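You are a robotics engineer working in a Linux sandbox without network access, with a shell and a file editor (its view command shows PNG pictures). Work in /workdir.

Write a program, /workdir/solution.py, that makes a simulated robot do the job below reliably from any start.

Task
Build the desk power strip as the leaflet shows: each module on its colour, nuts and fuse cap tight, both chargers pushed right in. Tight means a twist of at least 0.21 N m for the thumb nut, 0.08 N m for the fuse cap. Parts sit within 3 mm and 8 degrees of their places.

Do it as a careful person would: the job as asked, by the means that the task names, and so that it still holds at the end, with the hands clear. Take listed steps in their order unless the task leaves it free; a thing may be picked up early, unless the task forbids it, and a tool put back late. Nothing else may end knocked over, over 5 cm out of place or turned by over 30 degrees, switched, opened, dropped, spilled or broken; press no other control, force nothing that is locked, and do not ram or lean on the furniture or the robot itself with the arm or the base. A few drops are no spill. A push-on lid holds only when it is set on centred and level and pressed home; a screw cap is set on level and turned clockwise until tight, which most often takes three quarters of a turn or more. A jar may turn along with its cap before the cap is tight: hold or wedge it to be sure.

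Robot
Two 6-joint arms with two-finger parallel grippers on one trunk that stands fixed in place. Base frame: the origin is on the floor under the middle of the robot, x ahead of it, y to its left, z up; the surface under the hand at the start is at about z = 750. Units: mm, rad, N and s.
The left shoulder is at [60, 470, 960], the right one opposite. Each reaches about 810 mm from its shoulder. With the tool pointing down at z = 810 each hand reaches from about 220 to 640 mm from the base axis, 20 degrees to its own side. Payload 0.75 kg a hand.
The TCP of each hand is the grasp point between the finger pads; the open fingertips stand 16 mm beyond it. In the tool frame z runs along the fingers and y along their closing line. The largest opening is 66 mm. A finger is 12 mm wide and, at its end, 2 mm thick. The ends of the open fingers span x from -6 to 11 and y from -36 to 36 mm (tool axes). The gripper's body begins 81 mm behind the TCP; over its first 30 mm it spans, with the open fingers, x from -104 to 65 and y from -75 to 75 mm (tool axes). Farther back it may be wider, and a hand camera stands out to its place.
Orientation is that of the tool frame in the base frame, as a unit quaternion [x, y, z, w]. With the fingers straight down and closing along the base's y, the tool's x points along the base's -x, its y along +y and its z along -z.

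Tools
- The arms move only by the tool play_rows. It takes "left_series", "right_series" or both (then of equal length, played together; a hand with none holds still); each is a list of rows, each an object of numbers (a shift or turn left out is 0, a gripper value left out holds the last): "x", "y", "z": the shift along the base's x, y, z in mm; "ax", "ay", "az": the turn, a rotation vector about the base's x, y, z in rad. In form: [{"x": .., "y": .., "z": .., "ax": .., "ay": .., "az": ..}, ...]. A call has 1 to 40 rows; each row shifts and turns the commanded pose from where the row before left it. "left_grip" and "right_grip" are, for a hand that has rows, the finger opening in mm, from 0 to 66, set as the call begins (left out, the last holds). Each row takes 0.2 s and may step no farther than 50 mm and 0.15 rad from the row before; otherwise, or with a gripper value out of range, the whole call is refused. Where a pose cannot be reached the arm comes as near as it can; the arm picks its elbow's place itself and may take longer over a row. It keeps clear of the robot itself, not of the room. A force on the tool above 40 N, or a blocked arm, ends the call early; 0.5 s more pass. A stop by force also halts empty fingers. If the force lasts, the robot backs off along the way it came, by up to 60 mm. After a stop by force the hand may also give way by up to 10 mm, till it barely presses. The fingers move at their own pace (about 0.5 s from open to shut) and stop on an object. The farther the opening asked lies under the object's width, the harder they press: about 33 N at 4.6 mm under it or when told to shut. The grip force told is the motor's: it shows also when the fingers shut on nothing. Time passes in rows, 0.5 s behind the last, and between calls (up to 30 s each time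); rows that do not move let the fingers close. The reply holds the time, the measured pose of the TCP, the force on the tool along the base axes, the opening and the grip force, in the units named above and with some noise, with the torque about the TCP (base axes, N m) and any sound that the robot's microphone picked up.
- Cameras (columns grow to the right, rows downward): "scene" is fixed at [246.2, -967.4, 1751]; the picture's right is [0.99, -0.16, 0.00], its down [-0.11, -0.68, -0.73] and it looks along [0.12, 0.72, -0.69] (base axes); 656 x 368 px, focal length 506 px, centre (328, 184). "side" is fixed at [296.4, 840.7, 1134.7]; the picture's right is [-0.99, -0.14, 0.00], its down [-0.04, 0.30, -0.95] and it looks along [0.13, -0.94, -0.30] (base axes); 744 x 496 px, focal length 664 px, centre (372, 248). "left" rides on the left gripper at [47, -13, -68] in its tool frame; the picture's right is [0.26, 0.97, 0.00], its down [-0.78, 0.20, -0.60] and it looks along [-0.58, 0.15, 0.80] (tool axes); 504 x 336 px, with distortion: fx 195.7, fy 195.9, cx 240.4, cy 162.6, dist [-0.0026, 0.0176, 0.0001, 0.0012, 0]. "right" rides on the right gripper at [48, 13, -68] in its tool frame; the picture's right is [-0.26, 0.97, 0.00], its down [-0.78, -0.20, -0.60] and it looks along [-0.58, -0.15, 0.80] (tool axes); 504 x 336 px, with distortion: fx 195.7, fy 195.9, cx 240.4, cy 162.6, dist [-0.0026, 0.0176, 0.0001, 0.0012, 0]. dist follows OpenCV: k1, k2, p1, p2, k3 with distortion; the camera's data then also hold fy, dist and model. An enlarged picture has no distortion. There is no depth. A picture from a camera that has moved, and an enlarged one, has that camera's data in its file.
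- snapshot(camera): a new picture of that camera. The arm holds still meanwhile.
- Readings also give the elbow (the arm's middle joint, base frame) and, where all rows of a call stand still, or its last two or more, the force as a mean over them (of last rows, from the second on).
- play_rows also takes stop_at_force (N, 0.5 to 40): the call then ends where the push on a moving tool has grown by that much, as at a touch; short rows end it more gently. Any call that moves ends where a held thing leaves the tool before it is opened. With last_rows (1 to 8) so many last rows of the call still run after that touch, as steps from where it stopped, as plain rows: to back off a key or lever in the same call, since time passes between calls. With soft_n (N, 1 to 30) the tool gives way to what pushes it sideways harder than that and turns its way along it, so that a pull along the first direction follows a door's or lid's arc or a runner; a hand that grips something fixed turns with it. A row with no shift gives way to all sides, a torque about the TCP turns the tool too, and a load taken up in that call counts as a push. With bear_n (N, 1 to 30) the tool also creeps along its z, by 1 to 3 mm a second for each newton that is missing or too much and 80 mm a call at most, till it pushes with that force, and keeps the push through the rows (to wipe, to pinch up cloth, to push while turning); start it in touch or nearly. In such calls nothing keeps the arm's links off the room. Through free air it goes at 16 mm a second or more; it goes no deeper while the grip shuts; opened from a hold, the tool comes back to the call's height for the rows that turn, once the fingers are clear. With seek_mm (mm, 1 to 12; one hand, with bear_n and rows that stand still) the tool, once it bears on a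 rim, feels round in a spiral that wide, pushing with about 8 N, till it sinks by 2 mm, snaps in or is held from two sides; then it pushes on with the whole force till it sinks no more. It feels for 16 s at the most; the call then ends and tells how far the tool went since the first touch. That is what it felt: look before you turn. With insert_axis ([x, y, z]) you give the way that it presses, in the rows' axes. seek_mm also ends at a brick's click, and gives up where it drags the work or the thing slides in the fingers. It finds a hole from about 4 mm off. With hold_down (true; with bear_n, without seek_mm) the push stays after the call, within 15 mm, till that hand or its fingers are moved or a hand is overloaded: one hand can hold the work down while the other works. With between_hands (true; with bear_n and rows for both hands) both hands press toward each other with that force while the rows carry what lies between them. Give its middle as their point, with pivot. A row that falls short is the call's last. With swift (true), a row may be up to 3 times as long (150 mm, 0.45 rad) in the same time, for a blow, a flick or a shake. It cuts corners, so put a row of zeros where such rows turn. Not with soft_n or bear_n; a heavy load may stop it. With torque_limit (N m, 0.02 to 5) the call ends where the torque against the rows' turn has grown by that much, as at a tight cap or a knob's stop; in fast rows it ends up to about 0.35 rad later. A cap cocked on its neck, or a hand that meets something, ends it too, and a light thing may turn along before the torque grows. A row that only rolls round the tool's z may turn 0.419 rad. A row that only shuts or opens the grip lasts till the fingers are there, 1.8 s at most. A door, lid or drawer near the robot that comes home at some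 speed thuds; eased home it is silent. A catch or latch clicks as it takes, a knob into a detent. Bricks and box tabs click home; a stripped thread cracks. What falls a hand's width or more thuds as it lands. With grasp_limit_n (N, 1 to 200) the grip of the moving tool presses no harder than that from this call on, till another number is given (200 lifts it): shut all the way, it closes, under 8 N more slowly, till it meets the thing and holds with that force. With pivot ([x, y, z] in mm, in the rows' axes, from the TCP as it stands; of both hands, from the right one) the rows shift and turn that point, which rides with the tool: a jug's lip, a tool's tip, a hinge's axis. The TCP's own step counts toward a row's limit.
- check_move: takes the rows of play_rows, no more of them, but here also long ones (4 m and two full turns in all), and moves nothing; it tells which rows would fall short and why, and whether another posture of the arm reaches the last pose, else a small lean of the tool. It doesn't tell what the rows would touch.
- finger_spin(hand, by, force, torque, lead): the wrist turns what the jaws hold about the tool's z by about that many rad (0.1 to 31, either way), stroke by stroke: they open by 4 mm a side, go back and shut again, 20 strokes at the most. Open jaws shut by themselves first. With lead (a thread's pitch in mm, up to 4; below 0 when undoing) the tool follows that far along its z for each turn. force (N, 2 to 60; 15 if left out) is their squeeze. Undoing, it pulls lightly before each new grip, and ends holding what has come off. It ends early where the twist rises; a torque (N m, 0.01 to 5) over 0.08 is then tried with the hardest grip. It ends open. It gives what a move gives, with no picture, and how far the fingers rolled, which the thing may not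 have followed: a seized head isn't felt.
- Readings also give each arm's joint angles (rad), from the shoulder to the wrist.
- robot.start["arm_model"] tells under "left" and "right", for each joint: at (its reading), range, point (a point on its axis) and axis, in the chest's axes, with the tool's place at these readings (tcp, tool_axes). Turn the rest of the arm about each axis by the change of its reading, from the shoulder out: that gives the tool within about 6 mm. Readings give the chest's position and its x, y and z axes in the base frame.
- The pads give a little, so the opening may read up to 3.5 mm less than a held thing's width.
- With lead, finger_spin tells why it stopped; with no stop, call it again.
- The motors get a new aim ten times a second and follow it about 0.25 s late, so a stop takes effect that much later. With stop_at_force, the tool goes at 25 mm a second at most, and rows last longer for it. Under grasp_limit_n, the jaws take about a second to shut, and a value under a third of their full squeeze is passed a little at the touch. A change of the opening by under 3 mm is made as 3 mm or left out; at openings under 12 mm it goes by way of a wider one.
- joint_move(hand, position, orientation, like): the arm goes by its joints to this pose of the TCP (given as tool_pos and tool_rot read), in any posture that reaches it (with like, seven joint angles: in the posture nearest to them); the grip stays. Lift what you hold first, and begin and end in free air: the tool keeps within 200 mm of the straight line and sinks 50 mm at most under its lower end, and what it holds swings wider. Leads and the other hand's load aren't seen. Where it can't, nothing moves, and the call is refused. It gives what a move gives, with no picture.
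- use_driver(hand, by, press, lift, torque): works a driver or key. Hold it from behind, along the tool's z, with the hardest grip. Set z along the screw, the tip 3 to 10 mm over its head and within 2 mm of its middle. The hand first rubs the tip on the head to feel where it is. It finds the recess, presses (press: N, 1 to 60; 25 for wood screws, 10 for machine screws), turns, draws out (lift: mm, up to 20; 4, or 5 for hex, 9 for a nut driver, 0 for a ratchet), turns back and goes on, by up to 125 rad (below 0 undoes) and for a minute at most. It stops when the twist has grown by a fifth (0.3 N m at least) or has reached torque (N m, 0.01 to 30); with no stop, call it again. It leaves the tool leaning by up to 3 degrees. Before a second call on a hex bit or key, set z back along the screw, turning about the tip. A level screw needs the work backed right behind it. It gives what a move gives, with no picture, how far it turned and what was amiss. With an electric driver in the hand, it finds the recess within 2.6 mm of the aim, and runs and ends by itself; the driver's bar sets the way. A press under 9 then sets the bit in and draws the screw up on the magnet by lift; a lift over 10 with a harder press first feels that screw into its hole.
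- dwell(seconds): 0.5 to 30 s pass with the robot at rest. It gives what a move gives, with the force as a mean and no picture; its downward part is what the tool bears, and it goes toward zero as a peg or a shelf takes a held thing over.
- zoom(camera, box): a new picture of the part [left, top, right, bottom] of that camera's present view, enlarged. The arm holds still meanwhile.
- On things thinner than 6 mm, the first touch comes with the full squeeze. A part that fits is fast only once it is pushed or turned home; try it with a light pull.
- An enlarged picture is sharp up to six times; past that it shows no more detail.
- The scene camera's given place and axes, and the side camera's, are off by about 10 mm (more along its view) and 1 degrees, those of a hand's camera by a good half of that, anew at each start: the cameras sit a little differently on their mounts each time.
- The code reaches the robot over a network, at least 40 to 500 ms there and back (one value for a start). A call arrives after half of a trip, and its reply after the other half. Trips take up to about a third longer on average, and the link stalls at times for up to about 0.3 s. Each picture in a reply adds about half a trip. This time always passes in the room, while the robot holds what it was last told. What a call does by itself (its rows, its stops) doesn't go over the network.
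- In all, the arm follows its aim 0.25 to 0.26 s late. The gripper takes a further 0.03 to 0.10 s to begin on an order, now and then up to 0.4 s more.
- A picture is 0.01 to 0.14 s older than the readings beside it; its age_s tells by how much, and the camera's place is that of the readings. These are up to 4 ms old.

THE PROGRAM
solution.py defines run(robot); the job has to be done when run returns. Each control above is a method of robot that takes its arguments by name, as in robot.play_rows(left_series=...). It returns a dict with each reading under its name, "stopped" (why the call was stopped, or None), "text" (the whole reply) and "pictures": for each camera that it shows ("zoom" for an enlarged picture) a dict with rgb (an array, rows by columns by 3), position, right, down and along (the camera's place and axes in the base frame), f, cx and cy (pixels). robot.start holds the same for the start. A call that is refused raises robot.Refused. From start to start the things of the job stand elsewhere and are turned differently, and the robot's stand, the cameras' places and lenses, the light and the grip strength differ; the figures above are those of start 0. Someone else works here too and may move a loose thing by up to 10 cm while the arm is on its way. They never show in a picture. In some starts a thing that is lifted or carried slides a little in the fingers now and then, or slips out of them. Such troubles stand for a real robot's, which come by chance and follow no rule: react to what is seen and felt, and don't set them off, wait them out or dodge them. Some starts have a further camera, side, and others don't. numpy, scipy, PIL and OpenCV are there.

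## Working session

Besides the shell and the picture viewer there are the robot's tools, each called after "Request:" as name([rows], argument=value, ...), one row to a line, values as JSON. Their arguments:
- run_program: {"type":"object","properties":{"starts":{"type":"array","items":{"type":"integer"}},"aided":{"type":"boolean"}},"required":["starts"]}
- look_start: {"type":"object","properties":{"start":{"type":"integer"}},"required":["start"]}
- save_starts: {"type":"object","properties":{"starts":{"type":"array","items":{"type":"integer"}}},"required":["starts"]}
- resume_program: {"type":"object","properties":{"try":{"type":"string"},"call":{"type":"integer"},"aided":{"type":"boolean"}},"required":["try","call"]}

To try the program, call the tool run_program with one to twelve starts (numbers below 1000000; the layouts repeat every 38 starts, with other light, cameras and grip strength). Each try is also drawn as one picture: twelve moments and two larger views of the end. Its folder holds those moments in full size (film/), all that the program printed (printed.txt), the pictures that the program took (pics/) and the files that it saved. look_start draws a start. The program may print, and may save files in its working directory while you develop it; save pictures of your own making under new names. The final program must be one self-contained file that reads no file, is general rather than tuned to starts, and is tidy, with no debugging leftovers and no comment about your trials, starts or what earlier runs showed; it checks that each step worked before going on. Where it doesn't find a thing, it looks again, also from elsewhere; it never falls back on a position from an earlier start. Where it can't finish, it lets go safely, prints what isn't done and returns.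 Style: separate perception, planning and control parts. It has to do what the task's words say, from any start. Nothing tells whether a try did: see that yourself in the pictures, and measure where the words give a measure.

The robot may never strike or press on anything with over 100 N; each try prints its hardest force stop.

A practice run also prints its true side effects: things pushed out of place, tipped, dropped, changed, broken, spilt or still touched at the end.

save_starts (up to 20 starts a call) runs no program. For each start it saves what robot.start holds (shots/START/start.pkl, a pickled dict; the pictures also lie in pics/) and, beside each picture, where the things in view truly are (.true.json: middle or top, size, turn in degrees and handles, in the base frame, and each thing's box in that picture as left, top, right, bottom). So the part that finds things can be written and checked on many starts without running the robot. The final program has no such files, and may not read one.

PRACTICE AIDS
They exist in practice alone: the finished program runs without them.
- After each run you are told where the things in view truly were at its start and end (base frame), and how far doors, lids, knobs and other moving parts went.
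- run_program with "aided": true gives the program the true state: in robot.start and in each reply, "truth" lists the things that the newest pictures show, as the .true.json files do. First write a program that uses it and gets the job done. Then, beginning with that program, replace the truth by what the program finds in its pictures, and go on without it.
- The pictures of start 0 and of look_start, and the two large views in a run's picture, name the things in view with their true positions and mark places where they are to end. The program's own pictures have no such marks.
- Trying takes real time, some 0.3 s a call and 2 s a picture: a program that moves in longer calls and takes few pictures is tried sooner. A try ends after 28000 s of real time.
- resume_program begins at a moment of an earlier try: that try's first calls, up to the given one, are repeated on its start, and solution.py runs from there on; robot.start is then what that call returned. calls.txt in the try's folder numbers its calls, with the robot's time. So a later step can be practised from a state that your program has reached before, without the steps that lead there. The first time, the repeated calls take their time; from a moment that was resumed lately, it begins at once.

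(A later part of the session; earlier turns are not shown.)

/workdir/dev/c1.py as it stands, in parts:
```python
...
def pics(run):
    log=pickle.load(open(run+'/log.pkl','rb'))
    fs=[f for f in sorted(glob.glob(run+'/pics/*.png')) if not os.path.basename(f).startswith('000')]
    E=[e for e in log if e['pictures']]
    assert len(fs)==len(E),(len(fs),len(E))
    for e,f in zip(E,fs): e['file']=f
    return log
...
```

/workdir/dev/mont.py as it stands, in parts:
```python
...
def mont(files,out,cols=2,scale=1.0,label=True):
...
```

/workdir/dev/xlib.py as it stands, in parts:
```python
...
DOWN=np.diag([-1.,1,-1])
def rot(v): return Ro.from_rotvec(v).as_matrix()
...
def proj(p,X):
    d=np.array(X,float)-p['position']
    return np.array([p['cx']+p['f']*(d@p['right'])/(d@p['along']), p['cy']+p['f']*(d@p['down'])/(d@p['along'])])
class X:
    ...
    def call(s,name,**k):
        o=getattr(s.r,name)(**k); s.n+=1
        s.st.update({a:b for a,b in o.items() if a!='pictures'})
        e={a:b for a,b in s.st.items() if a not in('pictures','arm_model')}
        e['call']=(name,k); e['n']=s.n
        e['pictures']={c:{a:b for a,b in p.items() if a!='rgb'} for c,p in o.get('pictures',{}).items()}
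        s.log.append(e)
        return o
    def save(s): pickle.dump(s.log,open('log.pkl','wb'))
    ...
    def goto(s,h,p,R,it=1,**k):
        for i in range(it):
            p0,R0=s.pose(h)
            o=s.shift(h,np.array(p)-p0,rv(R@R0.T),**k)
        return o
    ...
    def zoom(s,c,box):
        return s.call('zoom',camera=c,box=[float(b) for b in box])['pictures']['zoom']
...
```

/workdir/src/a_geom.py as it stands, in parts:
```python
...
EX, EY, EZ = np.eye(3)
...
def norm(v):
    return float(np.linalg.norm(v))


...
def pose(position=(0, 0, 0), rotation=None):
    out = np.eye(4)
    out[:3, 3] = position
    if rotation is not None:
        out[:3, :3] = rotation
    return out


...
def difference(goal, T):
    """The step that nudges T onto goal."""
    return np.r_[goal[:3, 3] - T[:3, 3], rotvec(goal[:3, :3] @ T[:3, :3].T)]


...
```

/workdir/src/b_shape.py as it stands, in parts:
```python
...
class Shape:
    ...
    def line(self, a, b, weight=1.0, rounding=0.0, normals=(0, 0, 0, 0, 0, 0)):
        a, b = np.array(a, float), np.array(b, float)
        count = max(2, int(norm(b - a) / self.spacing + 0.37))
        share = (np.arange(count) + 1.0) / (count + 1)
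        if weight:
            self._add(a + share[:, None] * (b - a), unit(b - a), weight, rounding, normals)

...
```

```bash
cd /workdir/dev; python3 - <<'E'
from c1 import *
log=pics('/workdir/runs/008_start0')
for e in log:
    if e['pictures'] and e.get('tag') and e['tag'][0]=='fing': print(e['tag'],e['file'].split('/')[-1],e['call'],e[e['tag'][1]+'_opening'])
E=[e['file'] for e in log if e['pictures'] and e.get('tag')==('cal','right')]
print(len(E))
F=[e['file'] for e in log if e['pictures'] and e.get('tag')==('fing','right')]
mont(E[::max(1,len(E)//4)][:4]+F,'m.png',3)
E
```

```text
('fing', 'left') 006_zoom.png ('zoom', {'camera': 'left', 'box': [114.0, 70.0, 366.0, 238.0]}) 65.9
('fing', 'left') 009_zoom.png ('zoom', {'camera': 'left', 'box': [114.0, 70.0, 366.0, 238.0]}) 44.1
('fing', 'left') 011_zoom.png ('zoom', {'camera': 'left', 'box': [114.0, 70.0, 366.0, 238.0]}) 22.0
('fing', 'left') 014_zoom.png ('zoom', {'camera': 'left', 'box': [114.0, 70.0, 366.0, 238.0]}) 0.0
('fing', 'left') 016_left.png ('snapshot', {'camera': 'left'}) 65.9
('fing', 'right') 180_zoom.png ('zoom', {'camera': 'right', 'box': [114.0, 70.0, 366.0, 238.0]}) 65.9
('fing', 'right') 182_zoom.png ('zoom', {'camera': 'right', 'box': [114.0, 70.0, 366.0, 238.0]}) 44.1
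('fing', 'right') 184_zoom.png ('zoom', {'camera': 'right', 'box': [114.0, 70.0, 366.0, 238.0]}) 22.0
('fing', 'right') 186_zoom.png ('zoom', {'camera': 'right', 'box': [114.0, 70.0, 366.0, 238.0]}) 0.0
('fing', 'right') 189_right.png ('snapshot', {'camera': 'right'}) 65.9
30
```

View /workdir/dev/m.png

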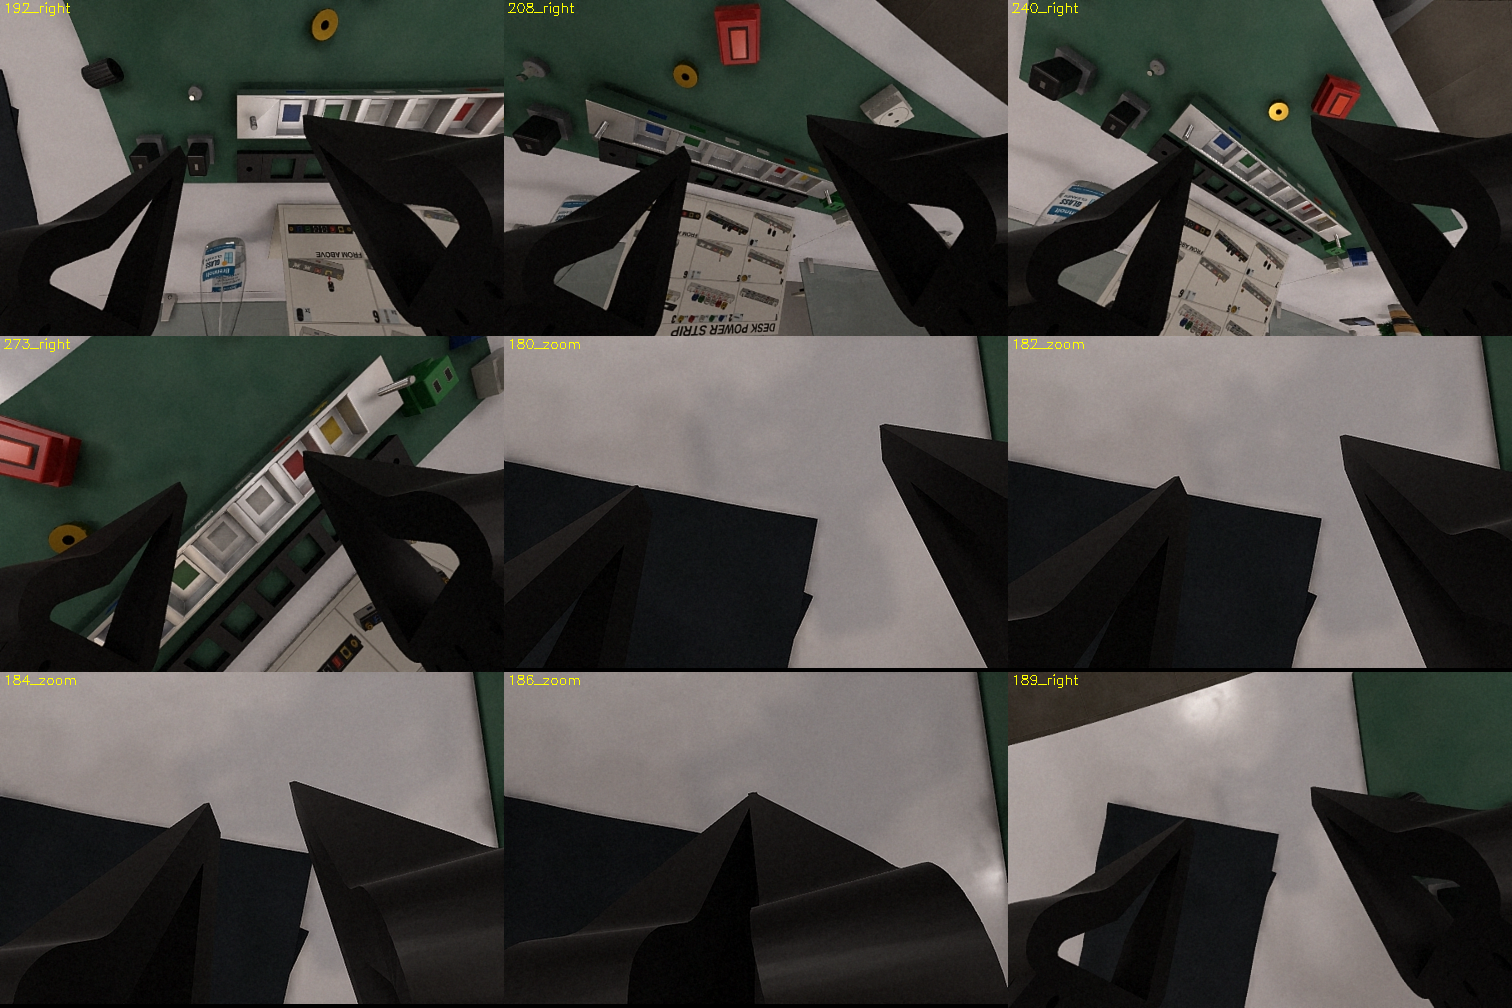

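```bash
cd /workdir; cat > src/c_arm.py <<'E'


# ======================================================================================
# The arms' kinematics.
# ======================================================================================

SIDES = ("left", "right")
SHOULDER = {"left": np.array([60.0, 470.0, 960.0]), "right": np.array([60.0, -470.0, 960.0])}
JOINT_SIGN = {"left": np.array([-1, 1, 1, -1, 1, -1]), "right": np.ones(6)}
JOINT_LOW = np.array([-3.054, -1.815, 0.2, -3.054, -1.83, -3.054])
JOINT_HIGH = np.array([3.054, 1.222, 3.107, 3.054, 2.2, 3.054])
ELBOW = np.array([59.55, 0.0, 300.0])
FOREARM, HAND = 300.0, 199.7
UPPER_ARM, ELBOW_BEND = math.hypot(ELBOW[0], ELBOW[2]), math.atan2(ELBOW[0], ELBOW[2])


def about_y(angle):
    c, s = math.cos(angle), math.sin(angle)
    return np.array([[c, 0, s], [0, 1, 0], [-s, 0, c]])


def about_z(angle):
    c, s = math.cos(angle), math.sin(angle)
    return np.array([[c, -s, 0], [s, c, 0], [0, 0, 1]])


def chain(side, q):
    """The tool's pose at the joint angles q, a point on each joint's axis, and the axes."""
    waist = about_z(q[0])
    upper = waist @ about_y(q[1])
    fore = upper @ about_y(q[2]) @ about_z(q[3])
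    hand = fore @ about_y(q[4]) @ about_z(q[5])
    elbow = SHOULDER[side] + upper @ ELBOW
    wrist = elbow + FOREARM * fore[:, 2]
    points = np.array([SHOULDER[side], SHOULDER[side], elbow, wrist, wrist, wrist])
    axes = np.array([EZ, waist[:, 1], waist[:, 1], fore[:, 2], fore[:, 1], hand[:, 2]])
    return pose(wrist + HAND * hand[:, 2], hand), points, axes


def forward(side, q):
    return chain(side, q)[0]


def jacobian(side, q, point):
    """How a point that rides with the tool shifts and turns with each joint."""
    _, points, axes = chain(side, q)
    return np.vstack([np.cross(axes, point - points).T, axes.T])


def stretch(side, T):
    """The distance from the shoulder to the wrist when the tool is at T."""
    return norm(T[:3, 3] - HAND * T[:3, 2] - SHOULDER[side])


def joints_for(side, T):
    """The joint angles (elbow up, wrist bent down) that put the tool at T, or as near as can be."""
    w = T[:3, 3] - HAND * T[:3, 2] - SHOULDER[side]
    cosine = (w @ w - UPPER_ARM ** 2 - FOREARM ** 2) / (2 * UPPER_ARM * FOREARM)
    bend = math.acos(min(1.0, max(-1.0, cosine)))
    waist = math.atan2(w[1], w[0])
    lift = (math.atan2(math.hypot(w[0], w[1]), w[2])
            - math.atan2(FOREARM * math.sin(bend), UPPER_ARM + FOREARM * math.cos(bend)))
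    R = (about_z(waist) @ about_y(lift + bend)).T @ T[:3, :3]
    return np.array([waist, lift - ELBOW_BEND, bend + ELBOW_BEND, math.atan2(R[1, 2], R[0, 2]),
                     math.acos(min(1.0, max(-1.0, R[2, 2]))), math.atan2(R[2, 1], -R[2, 0])])
E
cat > dev/e6.py <<'E'
import pickle
def run(robot):
    st=dict(robot.start); log=[]
    def tool(s): return pose(st[s+'_tool_pos'],Rotation.from_quat(st[s+'_tool_rot']).as_matrix())
    def read(s): return np.array(st[s+'_joint angles'])[[0,1,3,4,5,6]]*JOINT_SIGN[s]
    cmd={s:tool(s) for s in SIDES}
    def go(qs,n=1,tag='',pad=0):
        k={}
        for s in SIDES:
            T=forward(s,qs[s]); d=difference(T,cmd[s])/n; cmd[s]=T
            k[s+'_series']=[dict(zip(('x','y','z','ax','ay','az'),map(float,d)))]*n+[dict(x=0.)]*pad
        o=robot.play_rows(**k); st.update(o)
        log.append(dict(tag=tag,t=st['time_s'],**{s:(qs[s].copy(),joints_for(s,tool(s)),read(s),tool(s),np.array(st[s+'_ft_force'])) for s in SIDES}))
    D=np.diag([-1.,1,-1])
    q0={'left':joints_for('left',pose((470,150,900),D)),'right':joints_for('right',pose((480,-90,900),D@about_y(0.45)))}
    q0['right']=joints_for('right',pose((480,-90,900),about_y(-0.45)@D))
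    go(q0,12,'go')
    for i in range(4): go(q0,1,'hold')
    q={s:q0[s].copy() for s in SIDES}
    for sg,n in((1,26),(-1,32),(1,28)):
        for i in range(n):
            for s in SIDES: q[s]+=sg*0.002*np.array([.5,1.3,-1,.7,.7,.7])
            go(q,1,'stair')
        for i in range(3): go(q,1,'hold')
    for sg in(-1,1,-1):
        for a in(20,6,6,3,3):
            for s in SIDES: q[s]+=sg*0.001*a*np.array([.5,2,-1,.7,.7,.7])
            go(q,1,'jump'); go(q,1,'hold')
    pickle.dump(log,open('log.pkl','wb'))
E
cat src/a_geom.py src/c_arm.py dev/e6.py > solution.py; python3 -c "
import glob,json
z=set()
for f in glob.glob('shots/*/pics/000_scene.true.json'):
    z.add([t['foot_top_z'][0] for t in json.load(open(f))['things'] if t['name']=='green parts board'][0])
print(z)"; cat start0/pics/000_left.json
```

```text
{750.0}
{"position": [307.7, 206.7, 1098.0], "right": [-0.2542, 0.967, 0.015], "down": [0.783, 0.1966, 0.5901], "along": [0.5677, 0.1618, -0.8071], "f": 195.7, "cx": 240.4, "cy": 162.6, "fy": 195.9, "dist": [-0.0026, 0.0176, 0.0001, 0.0012, 0], "model": "radial", "age_s": 0.045}
```

Request:
run_program(starts=[8,12])

```text
start 8: the program ran to its end; ended at 102 s after 130 calls; force stops 0; side effects: none; picture: runs/011_start8/film.png
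truly, at the start (base frame, mm): strip housing middle [492.0, 21.0, 788.0], turned -90.0 degrees; fuse module middle [442.0, 305.0, 780.0], turned 154.0 degrees; switch module middle [379.0, 8.0, 774.0], turned 3.0 degrees; socket module middle [605.0, 377.0, 773.0], turned 23.0 degrees; socket module middle [370.0, 141.0, 773.0], turned 148.0 degrees; charging module middle [594.0, 277.0, 773.0], turned -132.0 degrees; network module middle [404.0, 398.0, 773.0], turned 12.0 degrees; cover frame middle [587.0, 18.0, 762.0], turned -90.0 degrees; fuse middle [468.0, -252.0, 772.0], turned -90.0 degrees; thumb nut middle [315.0, 207.0, 764.0], turned 57.0 degrees; phone charger middle [553.0, -252.0, 785.0], turned -90.0 degrees; thumb nut middle [316.0, -107.0, 764.0], turned -154.0 degrees; phone charger middle [553.0, -327.0, 785.0], turned -90.0 degrees; fuse cap middle [440.0, -352.0, 769.0], turned 117.0 degrees; green parts board middle [457.0, 18.0, 761.0], turned -90.0 degrees
truly, at the end (base frame, mm): strip housing middle [492.0, 21.0, 788.0], turned -90.0 degrees; fuse module middle [442.0, 305.0, 780.0], turned 154.0 degrees; switch module middle [379.0, 8.0, 774.0], turned 3.0 degrees; socket module middle [605.0, 377.0, 773.0], turned 23.0 degrees; socket module middle [370.0, 141.0, 773.0], turned 148.0 degrees; charging module middle [594.0, 277.0, 773.0], turned -132.0 degrees; network module middle [404.0, 398.0, 773.0], turned 12.0 degrees; cover frame middle [587.0, 18.0, 762.0], turned -90.0 degrees; fuse middle [468.0, -252.0, 772.0], turned -90.0 degrees; thumb nut middle [315.0, 207.0, 764.0], turned 57.0 degrees; phone charger middle [553.0, -252.0, 785.0], turned -90.0 degrees; thumb nut middle [316.0, -107.0, 764.0], turned -154.0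 degrees; phone charger middle [553.0, -327.0, 785.0], turned -90.0 degrees; fuse cap middle [440.0, -352.0, 769.0], turned 117.0 degrees; green parts board middle [457.0, 18.0, 761.0], turned -90.0 degrees; leaflet middle [787.0, 125.0, 883.0], turned -96.0 degrees

start 12: the program ran to its end; ended at 136 s after 130 calls; force stops 0; side effects: none; picture: runs/011_start12/film.png
truly, at the start (base frame, mm): strip housing middle [444.0, 45.0, 788.0], turned -91.0 degrees; fuse module middle [436.0, 319.0, 780.0], turned -45.0 degrees; switch module middle [256.0, -2.0, 774.0], turned -40.0 degrees; socket module middle [493.0, 408.0, 773.0], turned 141.0 degrees; socket module middle [248.0, 130.0, 773.0], turned 123.0 degrees; charging module middle [526.0, 305.0, 773.0], turned 43.0 degrees; network module middle [419.0, 448.0, 772.0], turned -20.0 degrees; cover frame middle [538.0, 39.0, 762.0], turned -91.0 degrees; fuse middle [412.0, -228.0, 772.0], turned -91.0 degrees; thumb nut middle [263.0, 203.0, 764.0], turned 120.0 degrees; phone charger middle [497.0, -230.0, 785.0], turned -91.0 degrees; thumb nut middle [384.0, -24.0, 764.0], turned -91.0 degrees; phone charger middle [495.0, -305.0, 785.0], turned -91.0 degrees; fuse cap middle [409.0, -320.0, 769.0], turned 129.0 degrees; green parts board middle [408.0, 42.0, 761.0], turned -91.0 degrees
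truly, at the end (base frame, mm): strip housing middle [444.0, 45.0, 788.0], turned -91.0 degrees; fuse module middle [436.0, 319.0, 780.0], turned -45.0 degrees; switch module middle [256.0, -2.0, 774.0], turned -40.0 degrees; socket module middle [493.0, 408.0, 773.0], turned 141.0 degrees; socket module middle [248.0, 130.0, 773.0], turned 123.0 degrees; charging module middle [526.0, 305.0, 773.0], turned 43.0 degrees; network module middle [419.0, 448.0, 772.0], turned -20.0 degrees; cover frame middle [538.0, 39.0, 762.0], turned -91.0 degrees; fuse middle [412.0, -228.0, 772.0], turned -91.0 degrees; thumb nut middle [263.0, 203.0, 764.0], turned 120.0 degrees; phone charger middle [497.0, -230.0, 785.0], turned -91.0 degrees; thumb nut middle [384.0, -24.0, 764.0], turned -91.0 degrees; phone charger middle [495.0, -305.0, 785.0], turned -91.0 degrees; fuse cap middle [409.0, -320.0, 769.0], turned 129.0 degrees; green parts board middle [408.0, 42.0, 761.0], turned -91.0 degrees; leaflet middle [744.0, 99.0, 883.0], turned -88.0 degrees
```

```bash
cd /workdir/dev; cat > plot.py <<'E'
import cv2,numpy as np
COL=[(200,0,0),(0,0,220),(0,150,0),(180,0,180),(0,140,200),(90,90,90)]
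def plot(series,title='',w=500,h=260,x=None):
    im=np.full((h,w,3),255,np.uint8); lo=min(np.nanmin(s) for s in series); hi=max(np.nanmax(s) for s in series); hi+=1e-9
    st=10**np.floor(np.log10((hi-lo)/3)); st*=5 if (hi-lo)/st>18 else 2 if (hi-lo)/st>8 else 1
    Y=lambda v:int(h-8-(v-lo)/(hi-lo)*(h-24))
    for v in np.arange(np.ceil(lo/st)*st,hi,st): cv2.line(im,(30,Y(v)),(w,Y(v)),(225,225,225)); cv2.putText(im,'%g'%round(v,6),(0,Y(v)+4),0,0.35,(0,0,0))
    for s,c in zip(series,COL*3):
        xs=np.linspace(32,w-4,len(s)) if x is None else 32+(np.array(x)-min(x))/(max(x)-min(x))*(w-36)
        cv2.polylines(im,[np.array([(int(a),Y(v)) for a,v in zip(xs,s)])],False,c,1,cv2.LINE_AA)
    cv2.putText(im,title,(35,12),0,0.45,(0,0,0)); return im
E
python3 - <<'E'
from plot import *; from mont import mont; import pickle
ims=[]
for st,s in((8,'left'),(12,'right')):
    L=pickle.load(open(f'../runs/011_start{st}/log.pkl','rb'))
    c=np.array([e[s][0] for e in L]); a=np.array([e[s][1] for e in L]); r=np.array([e[s][2] for e in L])
    for j in range(6): ims.append(plot([(v[:,j]-c[0,j])*1000 for v in(c,a,r)],f'{st} {s} q{j+1}'))
mont(ims,'m.png',3)
E
```

```text
(no output)
```

View /workdir/dev/m.png

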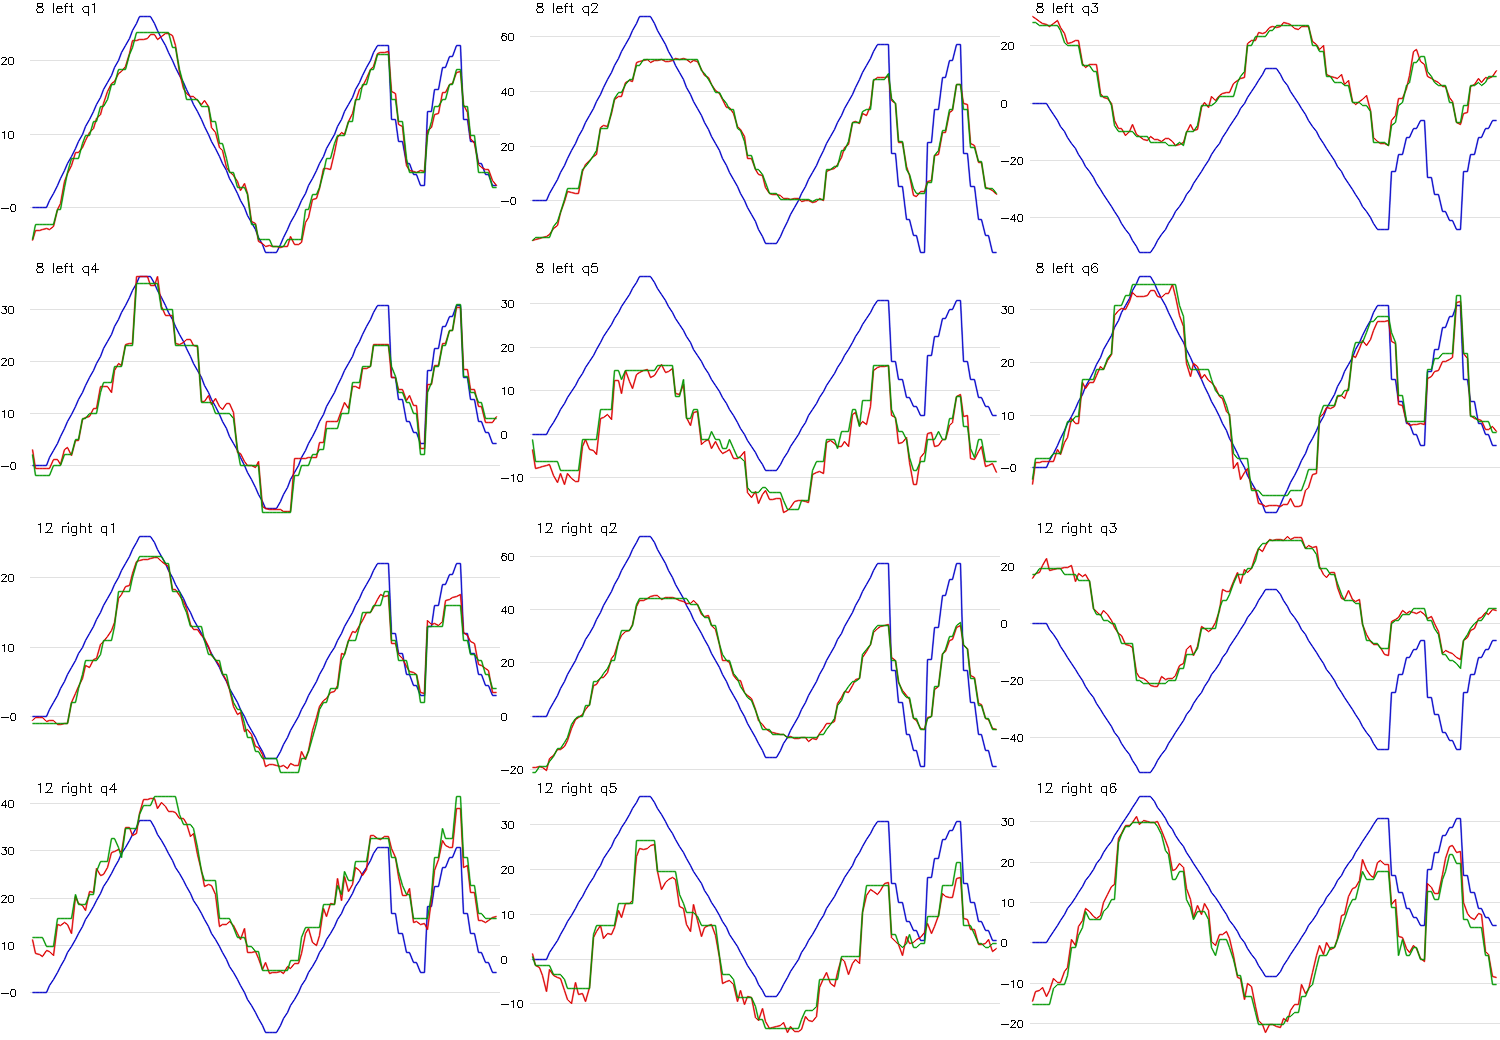

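```bash
cd /workdir/dev; python3 - <<'E'
from plot import *; from mont import mont; import pickle
exec(open('../src/a_geom.py').read()); exec(open('../src/c_arm.py').read())
np.set_printoptions(suppress=True,linewidth=200)
ims=[]
for st,s in((8,'left'),(12,'right'),(12,'left')):
    L=pickle.load(open(f'../runs/011_start{st}/log.pkl','rb'))
    c=np.array([forward(s,e[s][0])[:3,3] for e in L]); a=np.array([e[s][3][:3,3] for e in L]); r=np.array([forward(s,e[s][2])[:3,3] for e in L])
    for j in range(3): ims.append(plot([(v[:,j]-c[0,j]) for v in(c,a,r)],f'{st} {s} '+'xyz'[j]))
    if st==8: print(np.c_[np.array([(e[s][2]-e[s][0])*1000 for e in L]),np.diff(np.array([e[s][2]*1000 for e in L]),axis=0,prepend=[L[0][s][2]*1000]),[e[s][4] for e in L]][3:36].round(0))
mont(ims,'m.png',3)
E
```

```text
[[ -2. -13.  27.  -2.  -6.   2.   0.   0.   0.   0.   0.   0.  -8.   6.   1.]
 [ -2. -13.  27.  -2.  -6.   2.   0.   0.   0.   0.   0.   0.  -8.   5.   1.]
 [ -3. -16.  29.  -3.  -8.   0.   0.   0.   0.   0.   0.   0.  -9.   6.   1.]
 [ -4. -15.  31.  -3.  -9.  -0.   0.   4.   0.   2.   0.   1. -11.   8.  -0.]
 [ -3. -15.  33.  -4. -11.  -1.   2.   2.   0.   0.   0.   0. -10.   7.   1.]
 [ -4. -15.  33.  -6. -14.  -3.   0.   3.  -2.   0.  -2.   0. -12.   9.   0.]
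 [ -2. -12.  31.  -5. -15.  -0.   3.   5.  -4.   2.   0.   4. -12.   8.  -0.]
 [ -1. -11.  32.  -6. -17.   0.   2.   4.  -1.   0.   0.   2. -12.   9.  -0.]
 [ -0. -14.  34.  -8. -18.  -1.   2.   0.   0.   0.   0.   0.  -3.   2.   1.]
 [ -1. -16.  36.  -6. -20.  -1.   0.   0.   0.   3.   0.   1.  -8.   5.   1.]
 [ -2. -19.  38.  -8. -21.  -3.   0.   0.   0.   0.   0.   0.  -8.   5.   1.]
 [ -1. -14.  33.  -5. -15.   3.   2.   7.  -7.   4.   7.   7. -11.   9.  -1.]
 [ -1. -16.  35.  -6. -17.   1.   1.   1.   0.   0.   0.   0. -11.   9.  -1.]
 [ -2. -17.  37.  -7. -18.  -0.   0.   2.   0.   1.   0.   0. -12.   8.  -0.]
 [ -1. -17.  37.  -8. -20.  -1.   2.   2.  -2.   0.   0.   0. -11.   9.   0.]
 [ -2. -18.  39. -10. -21.  -1.   0.   2.   0.   0.   0.   2. -13.  10.  -0.]
 [ -1. -12.  32.  -7. -15.  -2.   2.   8.  -9.   4.   7.   0. -14.   9.  -1.]
 [ -2. -15.  34.  -6. -17.  -4.   0.   0.   0.   2.   0.   0. -10.   7.  -0.]
 [ -2. -18.  36.  -8. -18.  -3.   1.   0.   0.   0.   0.   2. -11.   8.   0.]
 [ -1. -14.  35.  -9. -20.  -3.   2.   6.  -3.   0.   0.   1. -13.   9.  -0.]
 [ -2. -12.  30.  -8. -12.   4.   0.   5.  -7.   3.   9.   9. -14.   9.  -2.]
 [ -1. -12.  30.  -9. -13.   3.   2.   2.  -2.   0.   0.   0.  -5.   4.   1.]
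 [ -2. -15.  32. -10. -17.   1.   0.   0.   0.   0.  -2.   0.  -2.   1.   2.]
 [ -3. -15.  34.  -8. -16.   2.   0.   3.   0.   4.   2.   2. -12.   8.  -1.]
 [ -2. -15.  36.  -9. -18.   1.   2.   2.   0.   0.   0.   0. -11.   7.   1.]
 [ -2. -18.  38. -11. -19.   1.   1.   0.   0.   0.   0.   2.  -8.   6.   2.]
 [ -1. -15.  38.   0. -20.  -0.   2.   5.  -2.  12.   0.   0. -13.   9.  -1.]
 [ -2. -18.  40.  -1. -22.  -2.   0.   0.   0.   0.   0.   0.  -9.   7.   0.]
 [ -2. -16.  40.  -1. -22.  -2.   0.   2.   0.   0.   0.   0.  -9.   7.  -0.]
 [ -2. -16.  40.  -1. -22.  -2.   0.   0.   0.   0.   0.   0. -10.   8.  -0.]
 [ -2. -16.  38.  -1. -22.  -2.   0.   0.  -2.   0.   0.   0.  -9.   6.  -0.]
 [ -1. -13.  36.   0. -20.  -0.   0.   0.   0.   0.   0.   0.  -8.   6.  -0.]
 [ -0. -11.  34.   1. -18.   1.   0.   0.   0.   0.   1.   0. -10.   8.  -0.]]
```

View /workdir/dev/m.png

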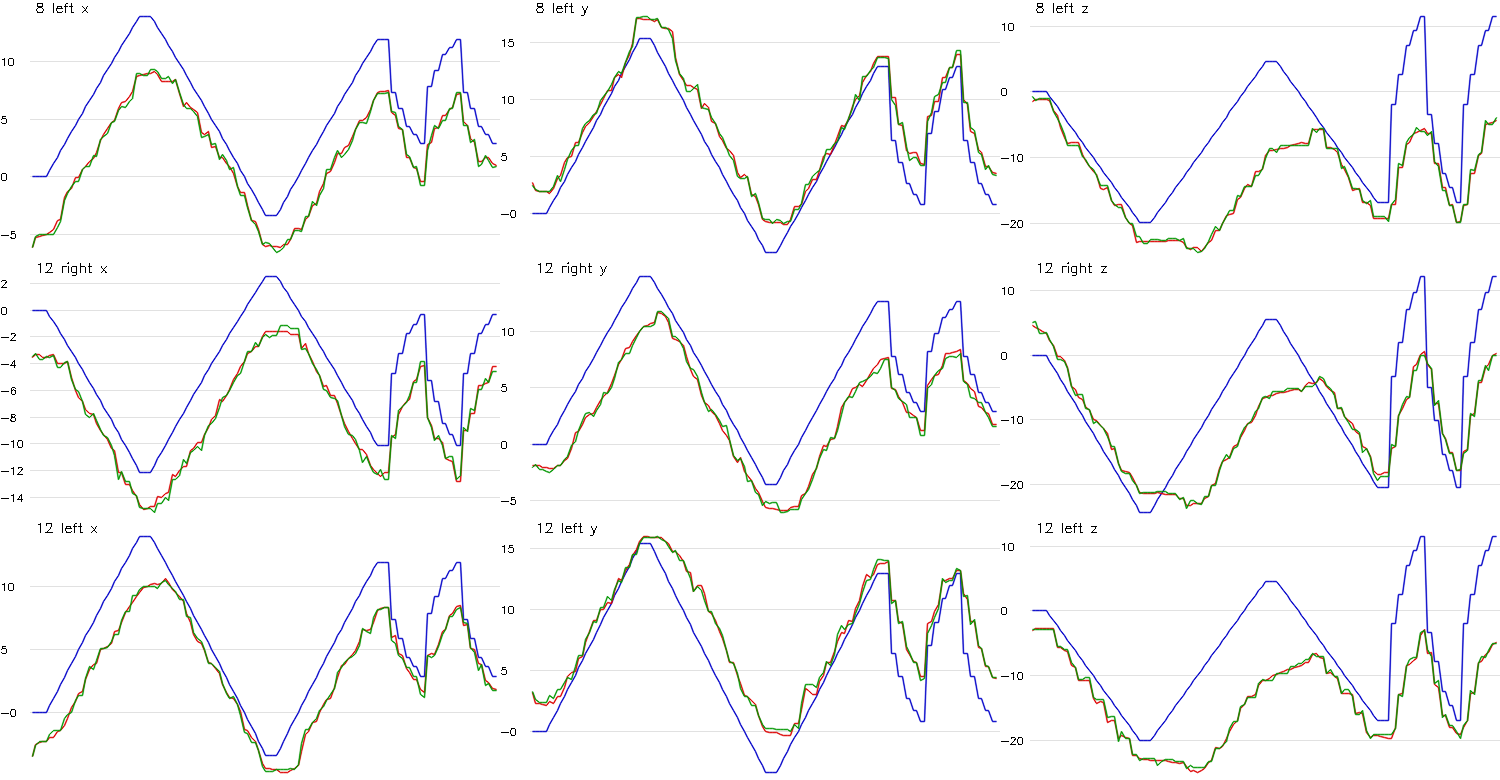

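```bash
cd /workdir; python3 - <<'E'
s=open('dev/e6.py').read()
i=s.index("    for i in range(4): go(q0,1,'hold')")
s=s[:i]+'''    q={s:q0[s].copy() for s in SIDES}
    for i in range(5): go(q0,1,'hold')
    for j in (5,4,0):
        for i in range(30):
            for s in SIDES: q[s][j]+=0.0015 if j else 0.0006
            go(q,1,'only%d'%j)
    for i in range(30):
        for s in SIDES: q[s][5]+=0.0015; q[s][4]+=0.0015; q[s][0]+=0.012
        go(q,1,'with')
    pickle.dump(log,open('log.pkl','wb'))
'''
open('dev/e7.py','w').write(s)
E
cat src/a_geom.py src/c_arm.py dev/e7.py > solution.py
```

```text
(no output)
```

Request:
run_program(starts=[8])

```text
start 8: the program ran to its end; ended at 99 s after 126 calls; force stops 0; side effects: none; picture: runs/012_start8/film.png
truly, at the start (base frame, mm): strip housing middle [492.0, 21.0, 788.0], turned -90.0 degrees; fuse module middle [442.0, 305.0, 780.0], turned 154.0 degrees; switch module middle [379.0, 8.0, 774.0], turned 3.0 degrees; socket module middle [605.0, 377.0, 773.0], turned 23.0 degrees; socket module middle [370.0, 141.0, 773.0], turned 148.0 degrees; charging module middle [594.0, 277.0, 773.0], turned -132.0 degrees; network module middle [404.0, 398.0, 773.0], turned 12.0 degrees; cover frame middle [587.0, 18.0, 762.0], turned -90.0 degrees; fuse middle [468.0, -252.0, 772.0], turned -90.0 degrees; thumb nut middle [315.0, 207.0, 764.0], turned 57.0 degrees; phone charger middle [553.0, -252.0, 785.0], turned -90.0 degrees; thumb nut middle [316.0, -107.0, 764.0], turned -154.0 degrees; phone charger middle [553.0, -327.0, 785.0], turned -90.0 degrees; fuse cap middle [440.0, -352.0, 769.0], turned 117.0 degrees; green parts board middle [457.0, 18.0, 761.0], turned -90.0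 degrees
truly, at the end (base frame, mm): strip housing middle [492.0, 21.0, 788.0], turned -90.0 degrees; fuse module middle [442.0, 305.0, 780.0], turned 154.0 degrees; switch module middle [379.0, 8.0, 774.0], turned 3.0 degrees; socket module middle [605.0, 377.0, 773.0], turned 23.0 degrees; socket module middle [370.0, 141.0, 773.0], turned 148.0 degrees; charging module middle [594.0, 277.0, 773.0], turned -132.0 degrees; network module middle [404.0, 398.0, 773.0], turned 12.0 degrees; cover frame middle [587.0, 18.0, 762.0], turned -90.0 degrees; fuse middle [468.0, -252.0, 772.0], turned -90.0 degrees; thumb nut middle [315.0, 207.0, 764.0], turned 57.0 degrees; phone charger middle [553.0, -252.0, 785.0], turned -90.0 degrees; thumb nut middle [316.0, -107.0, 764.0], turned -154.0 degrees; phone charger middle [553.0, -327.0, 785.0], turned -90.0 degrees; fuse cap middle [440.0, -352.0, 769.0], turned 117.0 degrees; green parts board middle [457.0, 18.0, 761.0], turned -90.0 degrees; leaflet middle [787.0, 125.0, 883.0], turned -96.0 degrees
```

```bash
cd /workdir/dev; python3 - <<'E'
from plot import *; from mont import mont; import pickle
ims=[]
for st,s in((8,'left'),(8,'right')):
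    L=pickle.load(open(f'../runs/012_start{st}/log.pkl','rb'))
    c=np.array([e[s][0] for e in L]); a=np.array([e[s][1] for e in L]); r=np.array([e[s][2] for e in L])
    for j in range(6): ims.append(plot([np.minimum((v[:,j]-c[0,j])*1000,30 if j==0 else 1e3) for v in(c,a,r)],f'{st} {s} q{j+1}',h=220))
mont(ims,'m.png',3)
E
```

```text
(no output)
```

View /workdir/dev/m.png

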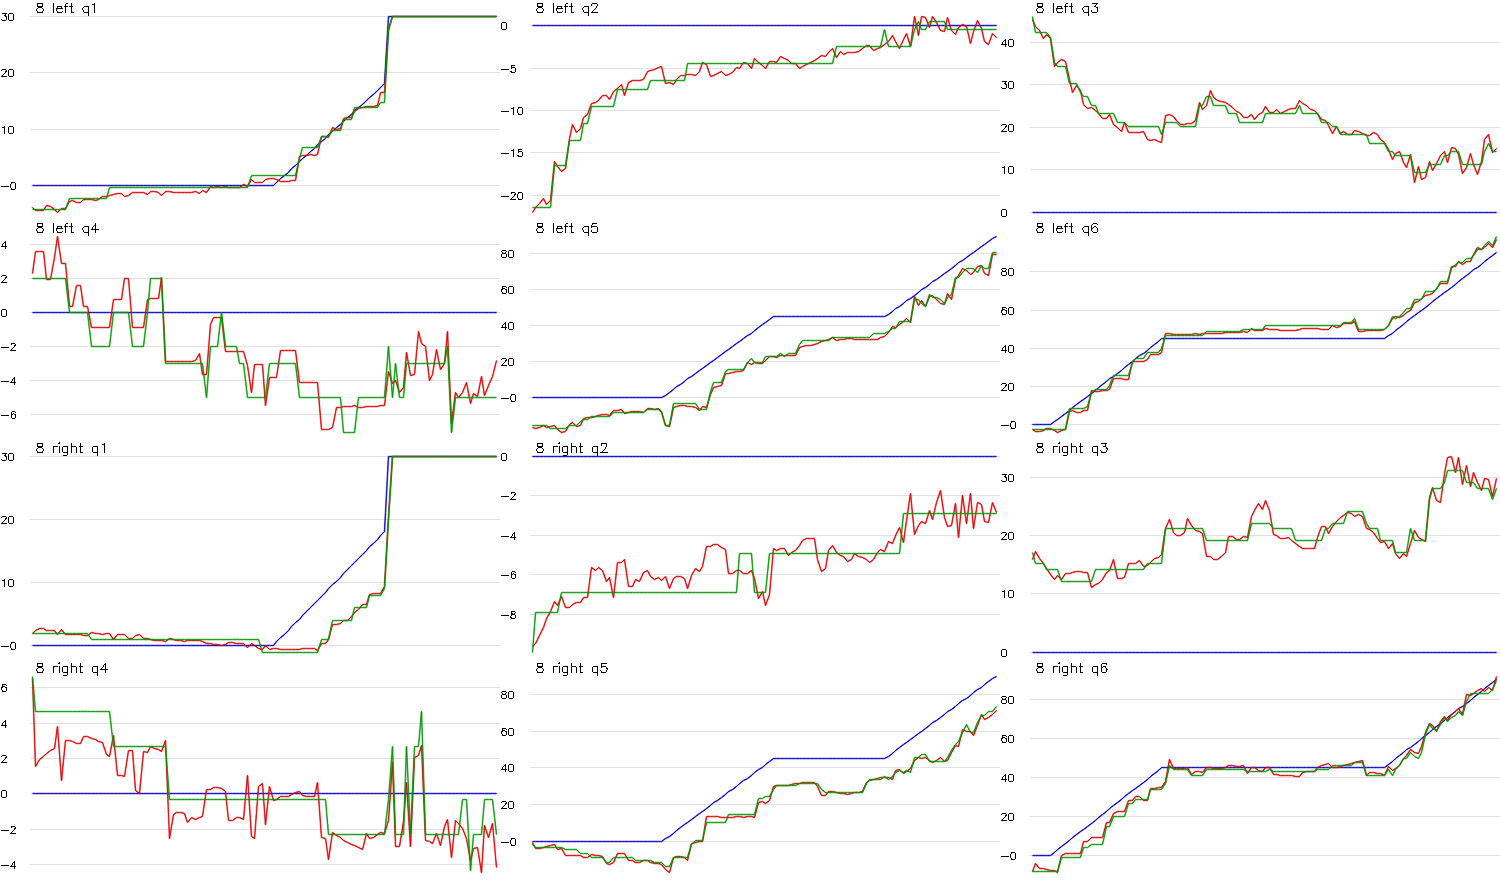

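```bash
cd /workdir
cat > dev/e8.py <<'E'
def run(robot):
    x=X(robot); cam=robot.start['pictures']['side']
    P=np.array([380,330,1130.])
    look=P-np.array(cam['position']); a=np.arctan2(look[1],look[0])
    x.goto('right',(300,-450,1050),DOWN)
    for yaw,grip in((a+np.pi/2,66),(a+np.pi,66),(a+np.pi,20)):
        x.goto('left',P,rot([0,0,yaw])@DOWN,it=2,left_grip=grip); x.call('dwell',seconds=2)
        p,R=x.pose('left')
        for c,w in((-70,300),(-25,150)):
            u=proj(cam,p+R[:,2]*c); x.zoom('side',(u[0]-w*.75,max(0,u[1]-w/2),u[0]+w*.75,max(0,u[1]-w/2)+w))
    x.save()
E
cat dev/xlib.py dev/e8.py > solution.py; sed -i 's/P=np.array(\[380,330,1130.\])/P=np.array([380,400,960.])/' solution.py
```

```text
(no output)
```

Request:
run_program(starts=[0])

```text
start 0: the program ran to its end; ended at 28 s after 16 calls; force stops 0; side effects: none; picture: runs/013_start0/film.png
truly, at the start (base frame, mm): strip housing middle [494.0, -28.0, 788.0], turned -91.0 degrees; fuse module middle [417.0, 320.0, 780.0], turned -107.0 degrees; switch module middle [331.0, -112.0, 774.0], turned 119.0 degrees; socket module middle [604.0, 346.0, 773.0], turned -97.0 degrees; socket module middle [321.0, 108.0, 773.0], turned 169.0 degrees; charging module middle [539.0, 236.0, 773.0], turned -177.0 degrees; network module middle [526.0, 338.0, 773.0], turned -114.0 degrees; cover frame middle [589.0, -33.0, 762.0], turned -91.0 degrees; fuse middle [465.0, -301.0, 772.0], turned -91.0 degrees; thumb nut middle [366.0, 208.0, 764.0], turned 77.0 degrees; phone charger middle [550.0, -302.0, 785.0], turned -91.0 degrees; thumb nut middle [394.0, -150.0, 764.0], turned 79.0 degrees; phone charger middle [549.0, -377.0, 785.0], turned -91.0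 degrees; fuse cap middle [440.0, -409.0, 769.0], turned -70.0 degrees; green parts board middle [459.0, -31.0, 761.0], turned -91.0 degrees
truly, at the end (base frame, mm): strip housing middle [494.0, -28.0, 788.0], turned -91.0 degrees; fuse module middle [417.0, 320.0, 780.0], turned -107.0 degrees; switch module middle [331.0, -112.0, 774.0], turned 119.0 degrees; socket module middle [604.0, 346.0, 773.0], turned -97.0 degrees; socket module middle [321.0, 108.0, 773.0], turned 169.0 degrees; charging module middle [539.0, 236.0, 773.0], turned -177.0 degrees; network module middle [526.0, 338.0, 773.0], turned -114.0 degrees; cover frame middle [589.0, -33.0, 762.0], turned -91.0 degrees; fuse middle [465.0, -301.0, 772.0], turned -91.0 degrees; thumb nut middle [366.0, 208.0, 764.0], turned 77.0 degrees; phone charger middle [550.0, -302.0, 785.0], turned -91.0 degrees; thumb nut middle [394.0, -150.0, 764.0], turned 79.0 degrees; phone charger middle [549.0, -377.0, 785.0], turned -91.0 degrees; fuse cap middle [440.0, -409.0, 769.0], turned -70.0 degrees
```

```bash
cd /workdir/dev; python3 - <<'E'
from c1 import *
log=pics('/workdir/runs/013_start0')
ims=[]
for e in log:
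    if e['pictures']:
        im=cv2.imread(e['file']); im=(255*(im/255.)**0.5).astype(np.uint8); ims.append(im)
mont(ims,'m.png',2)
E
```

```text
(no output)
```

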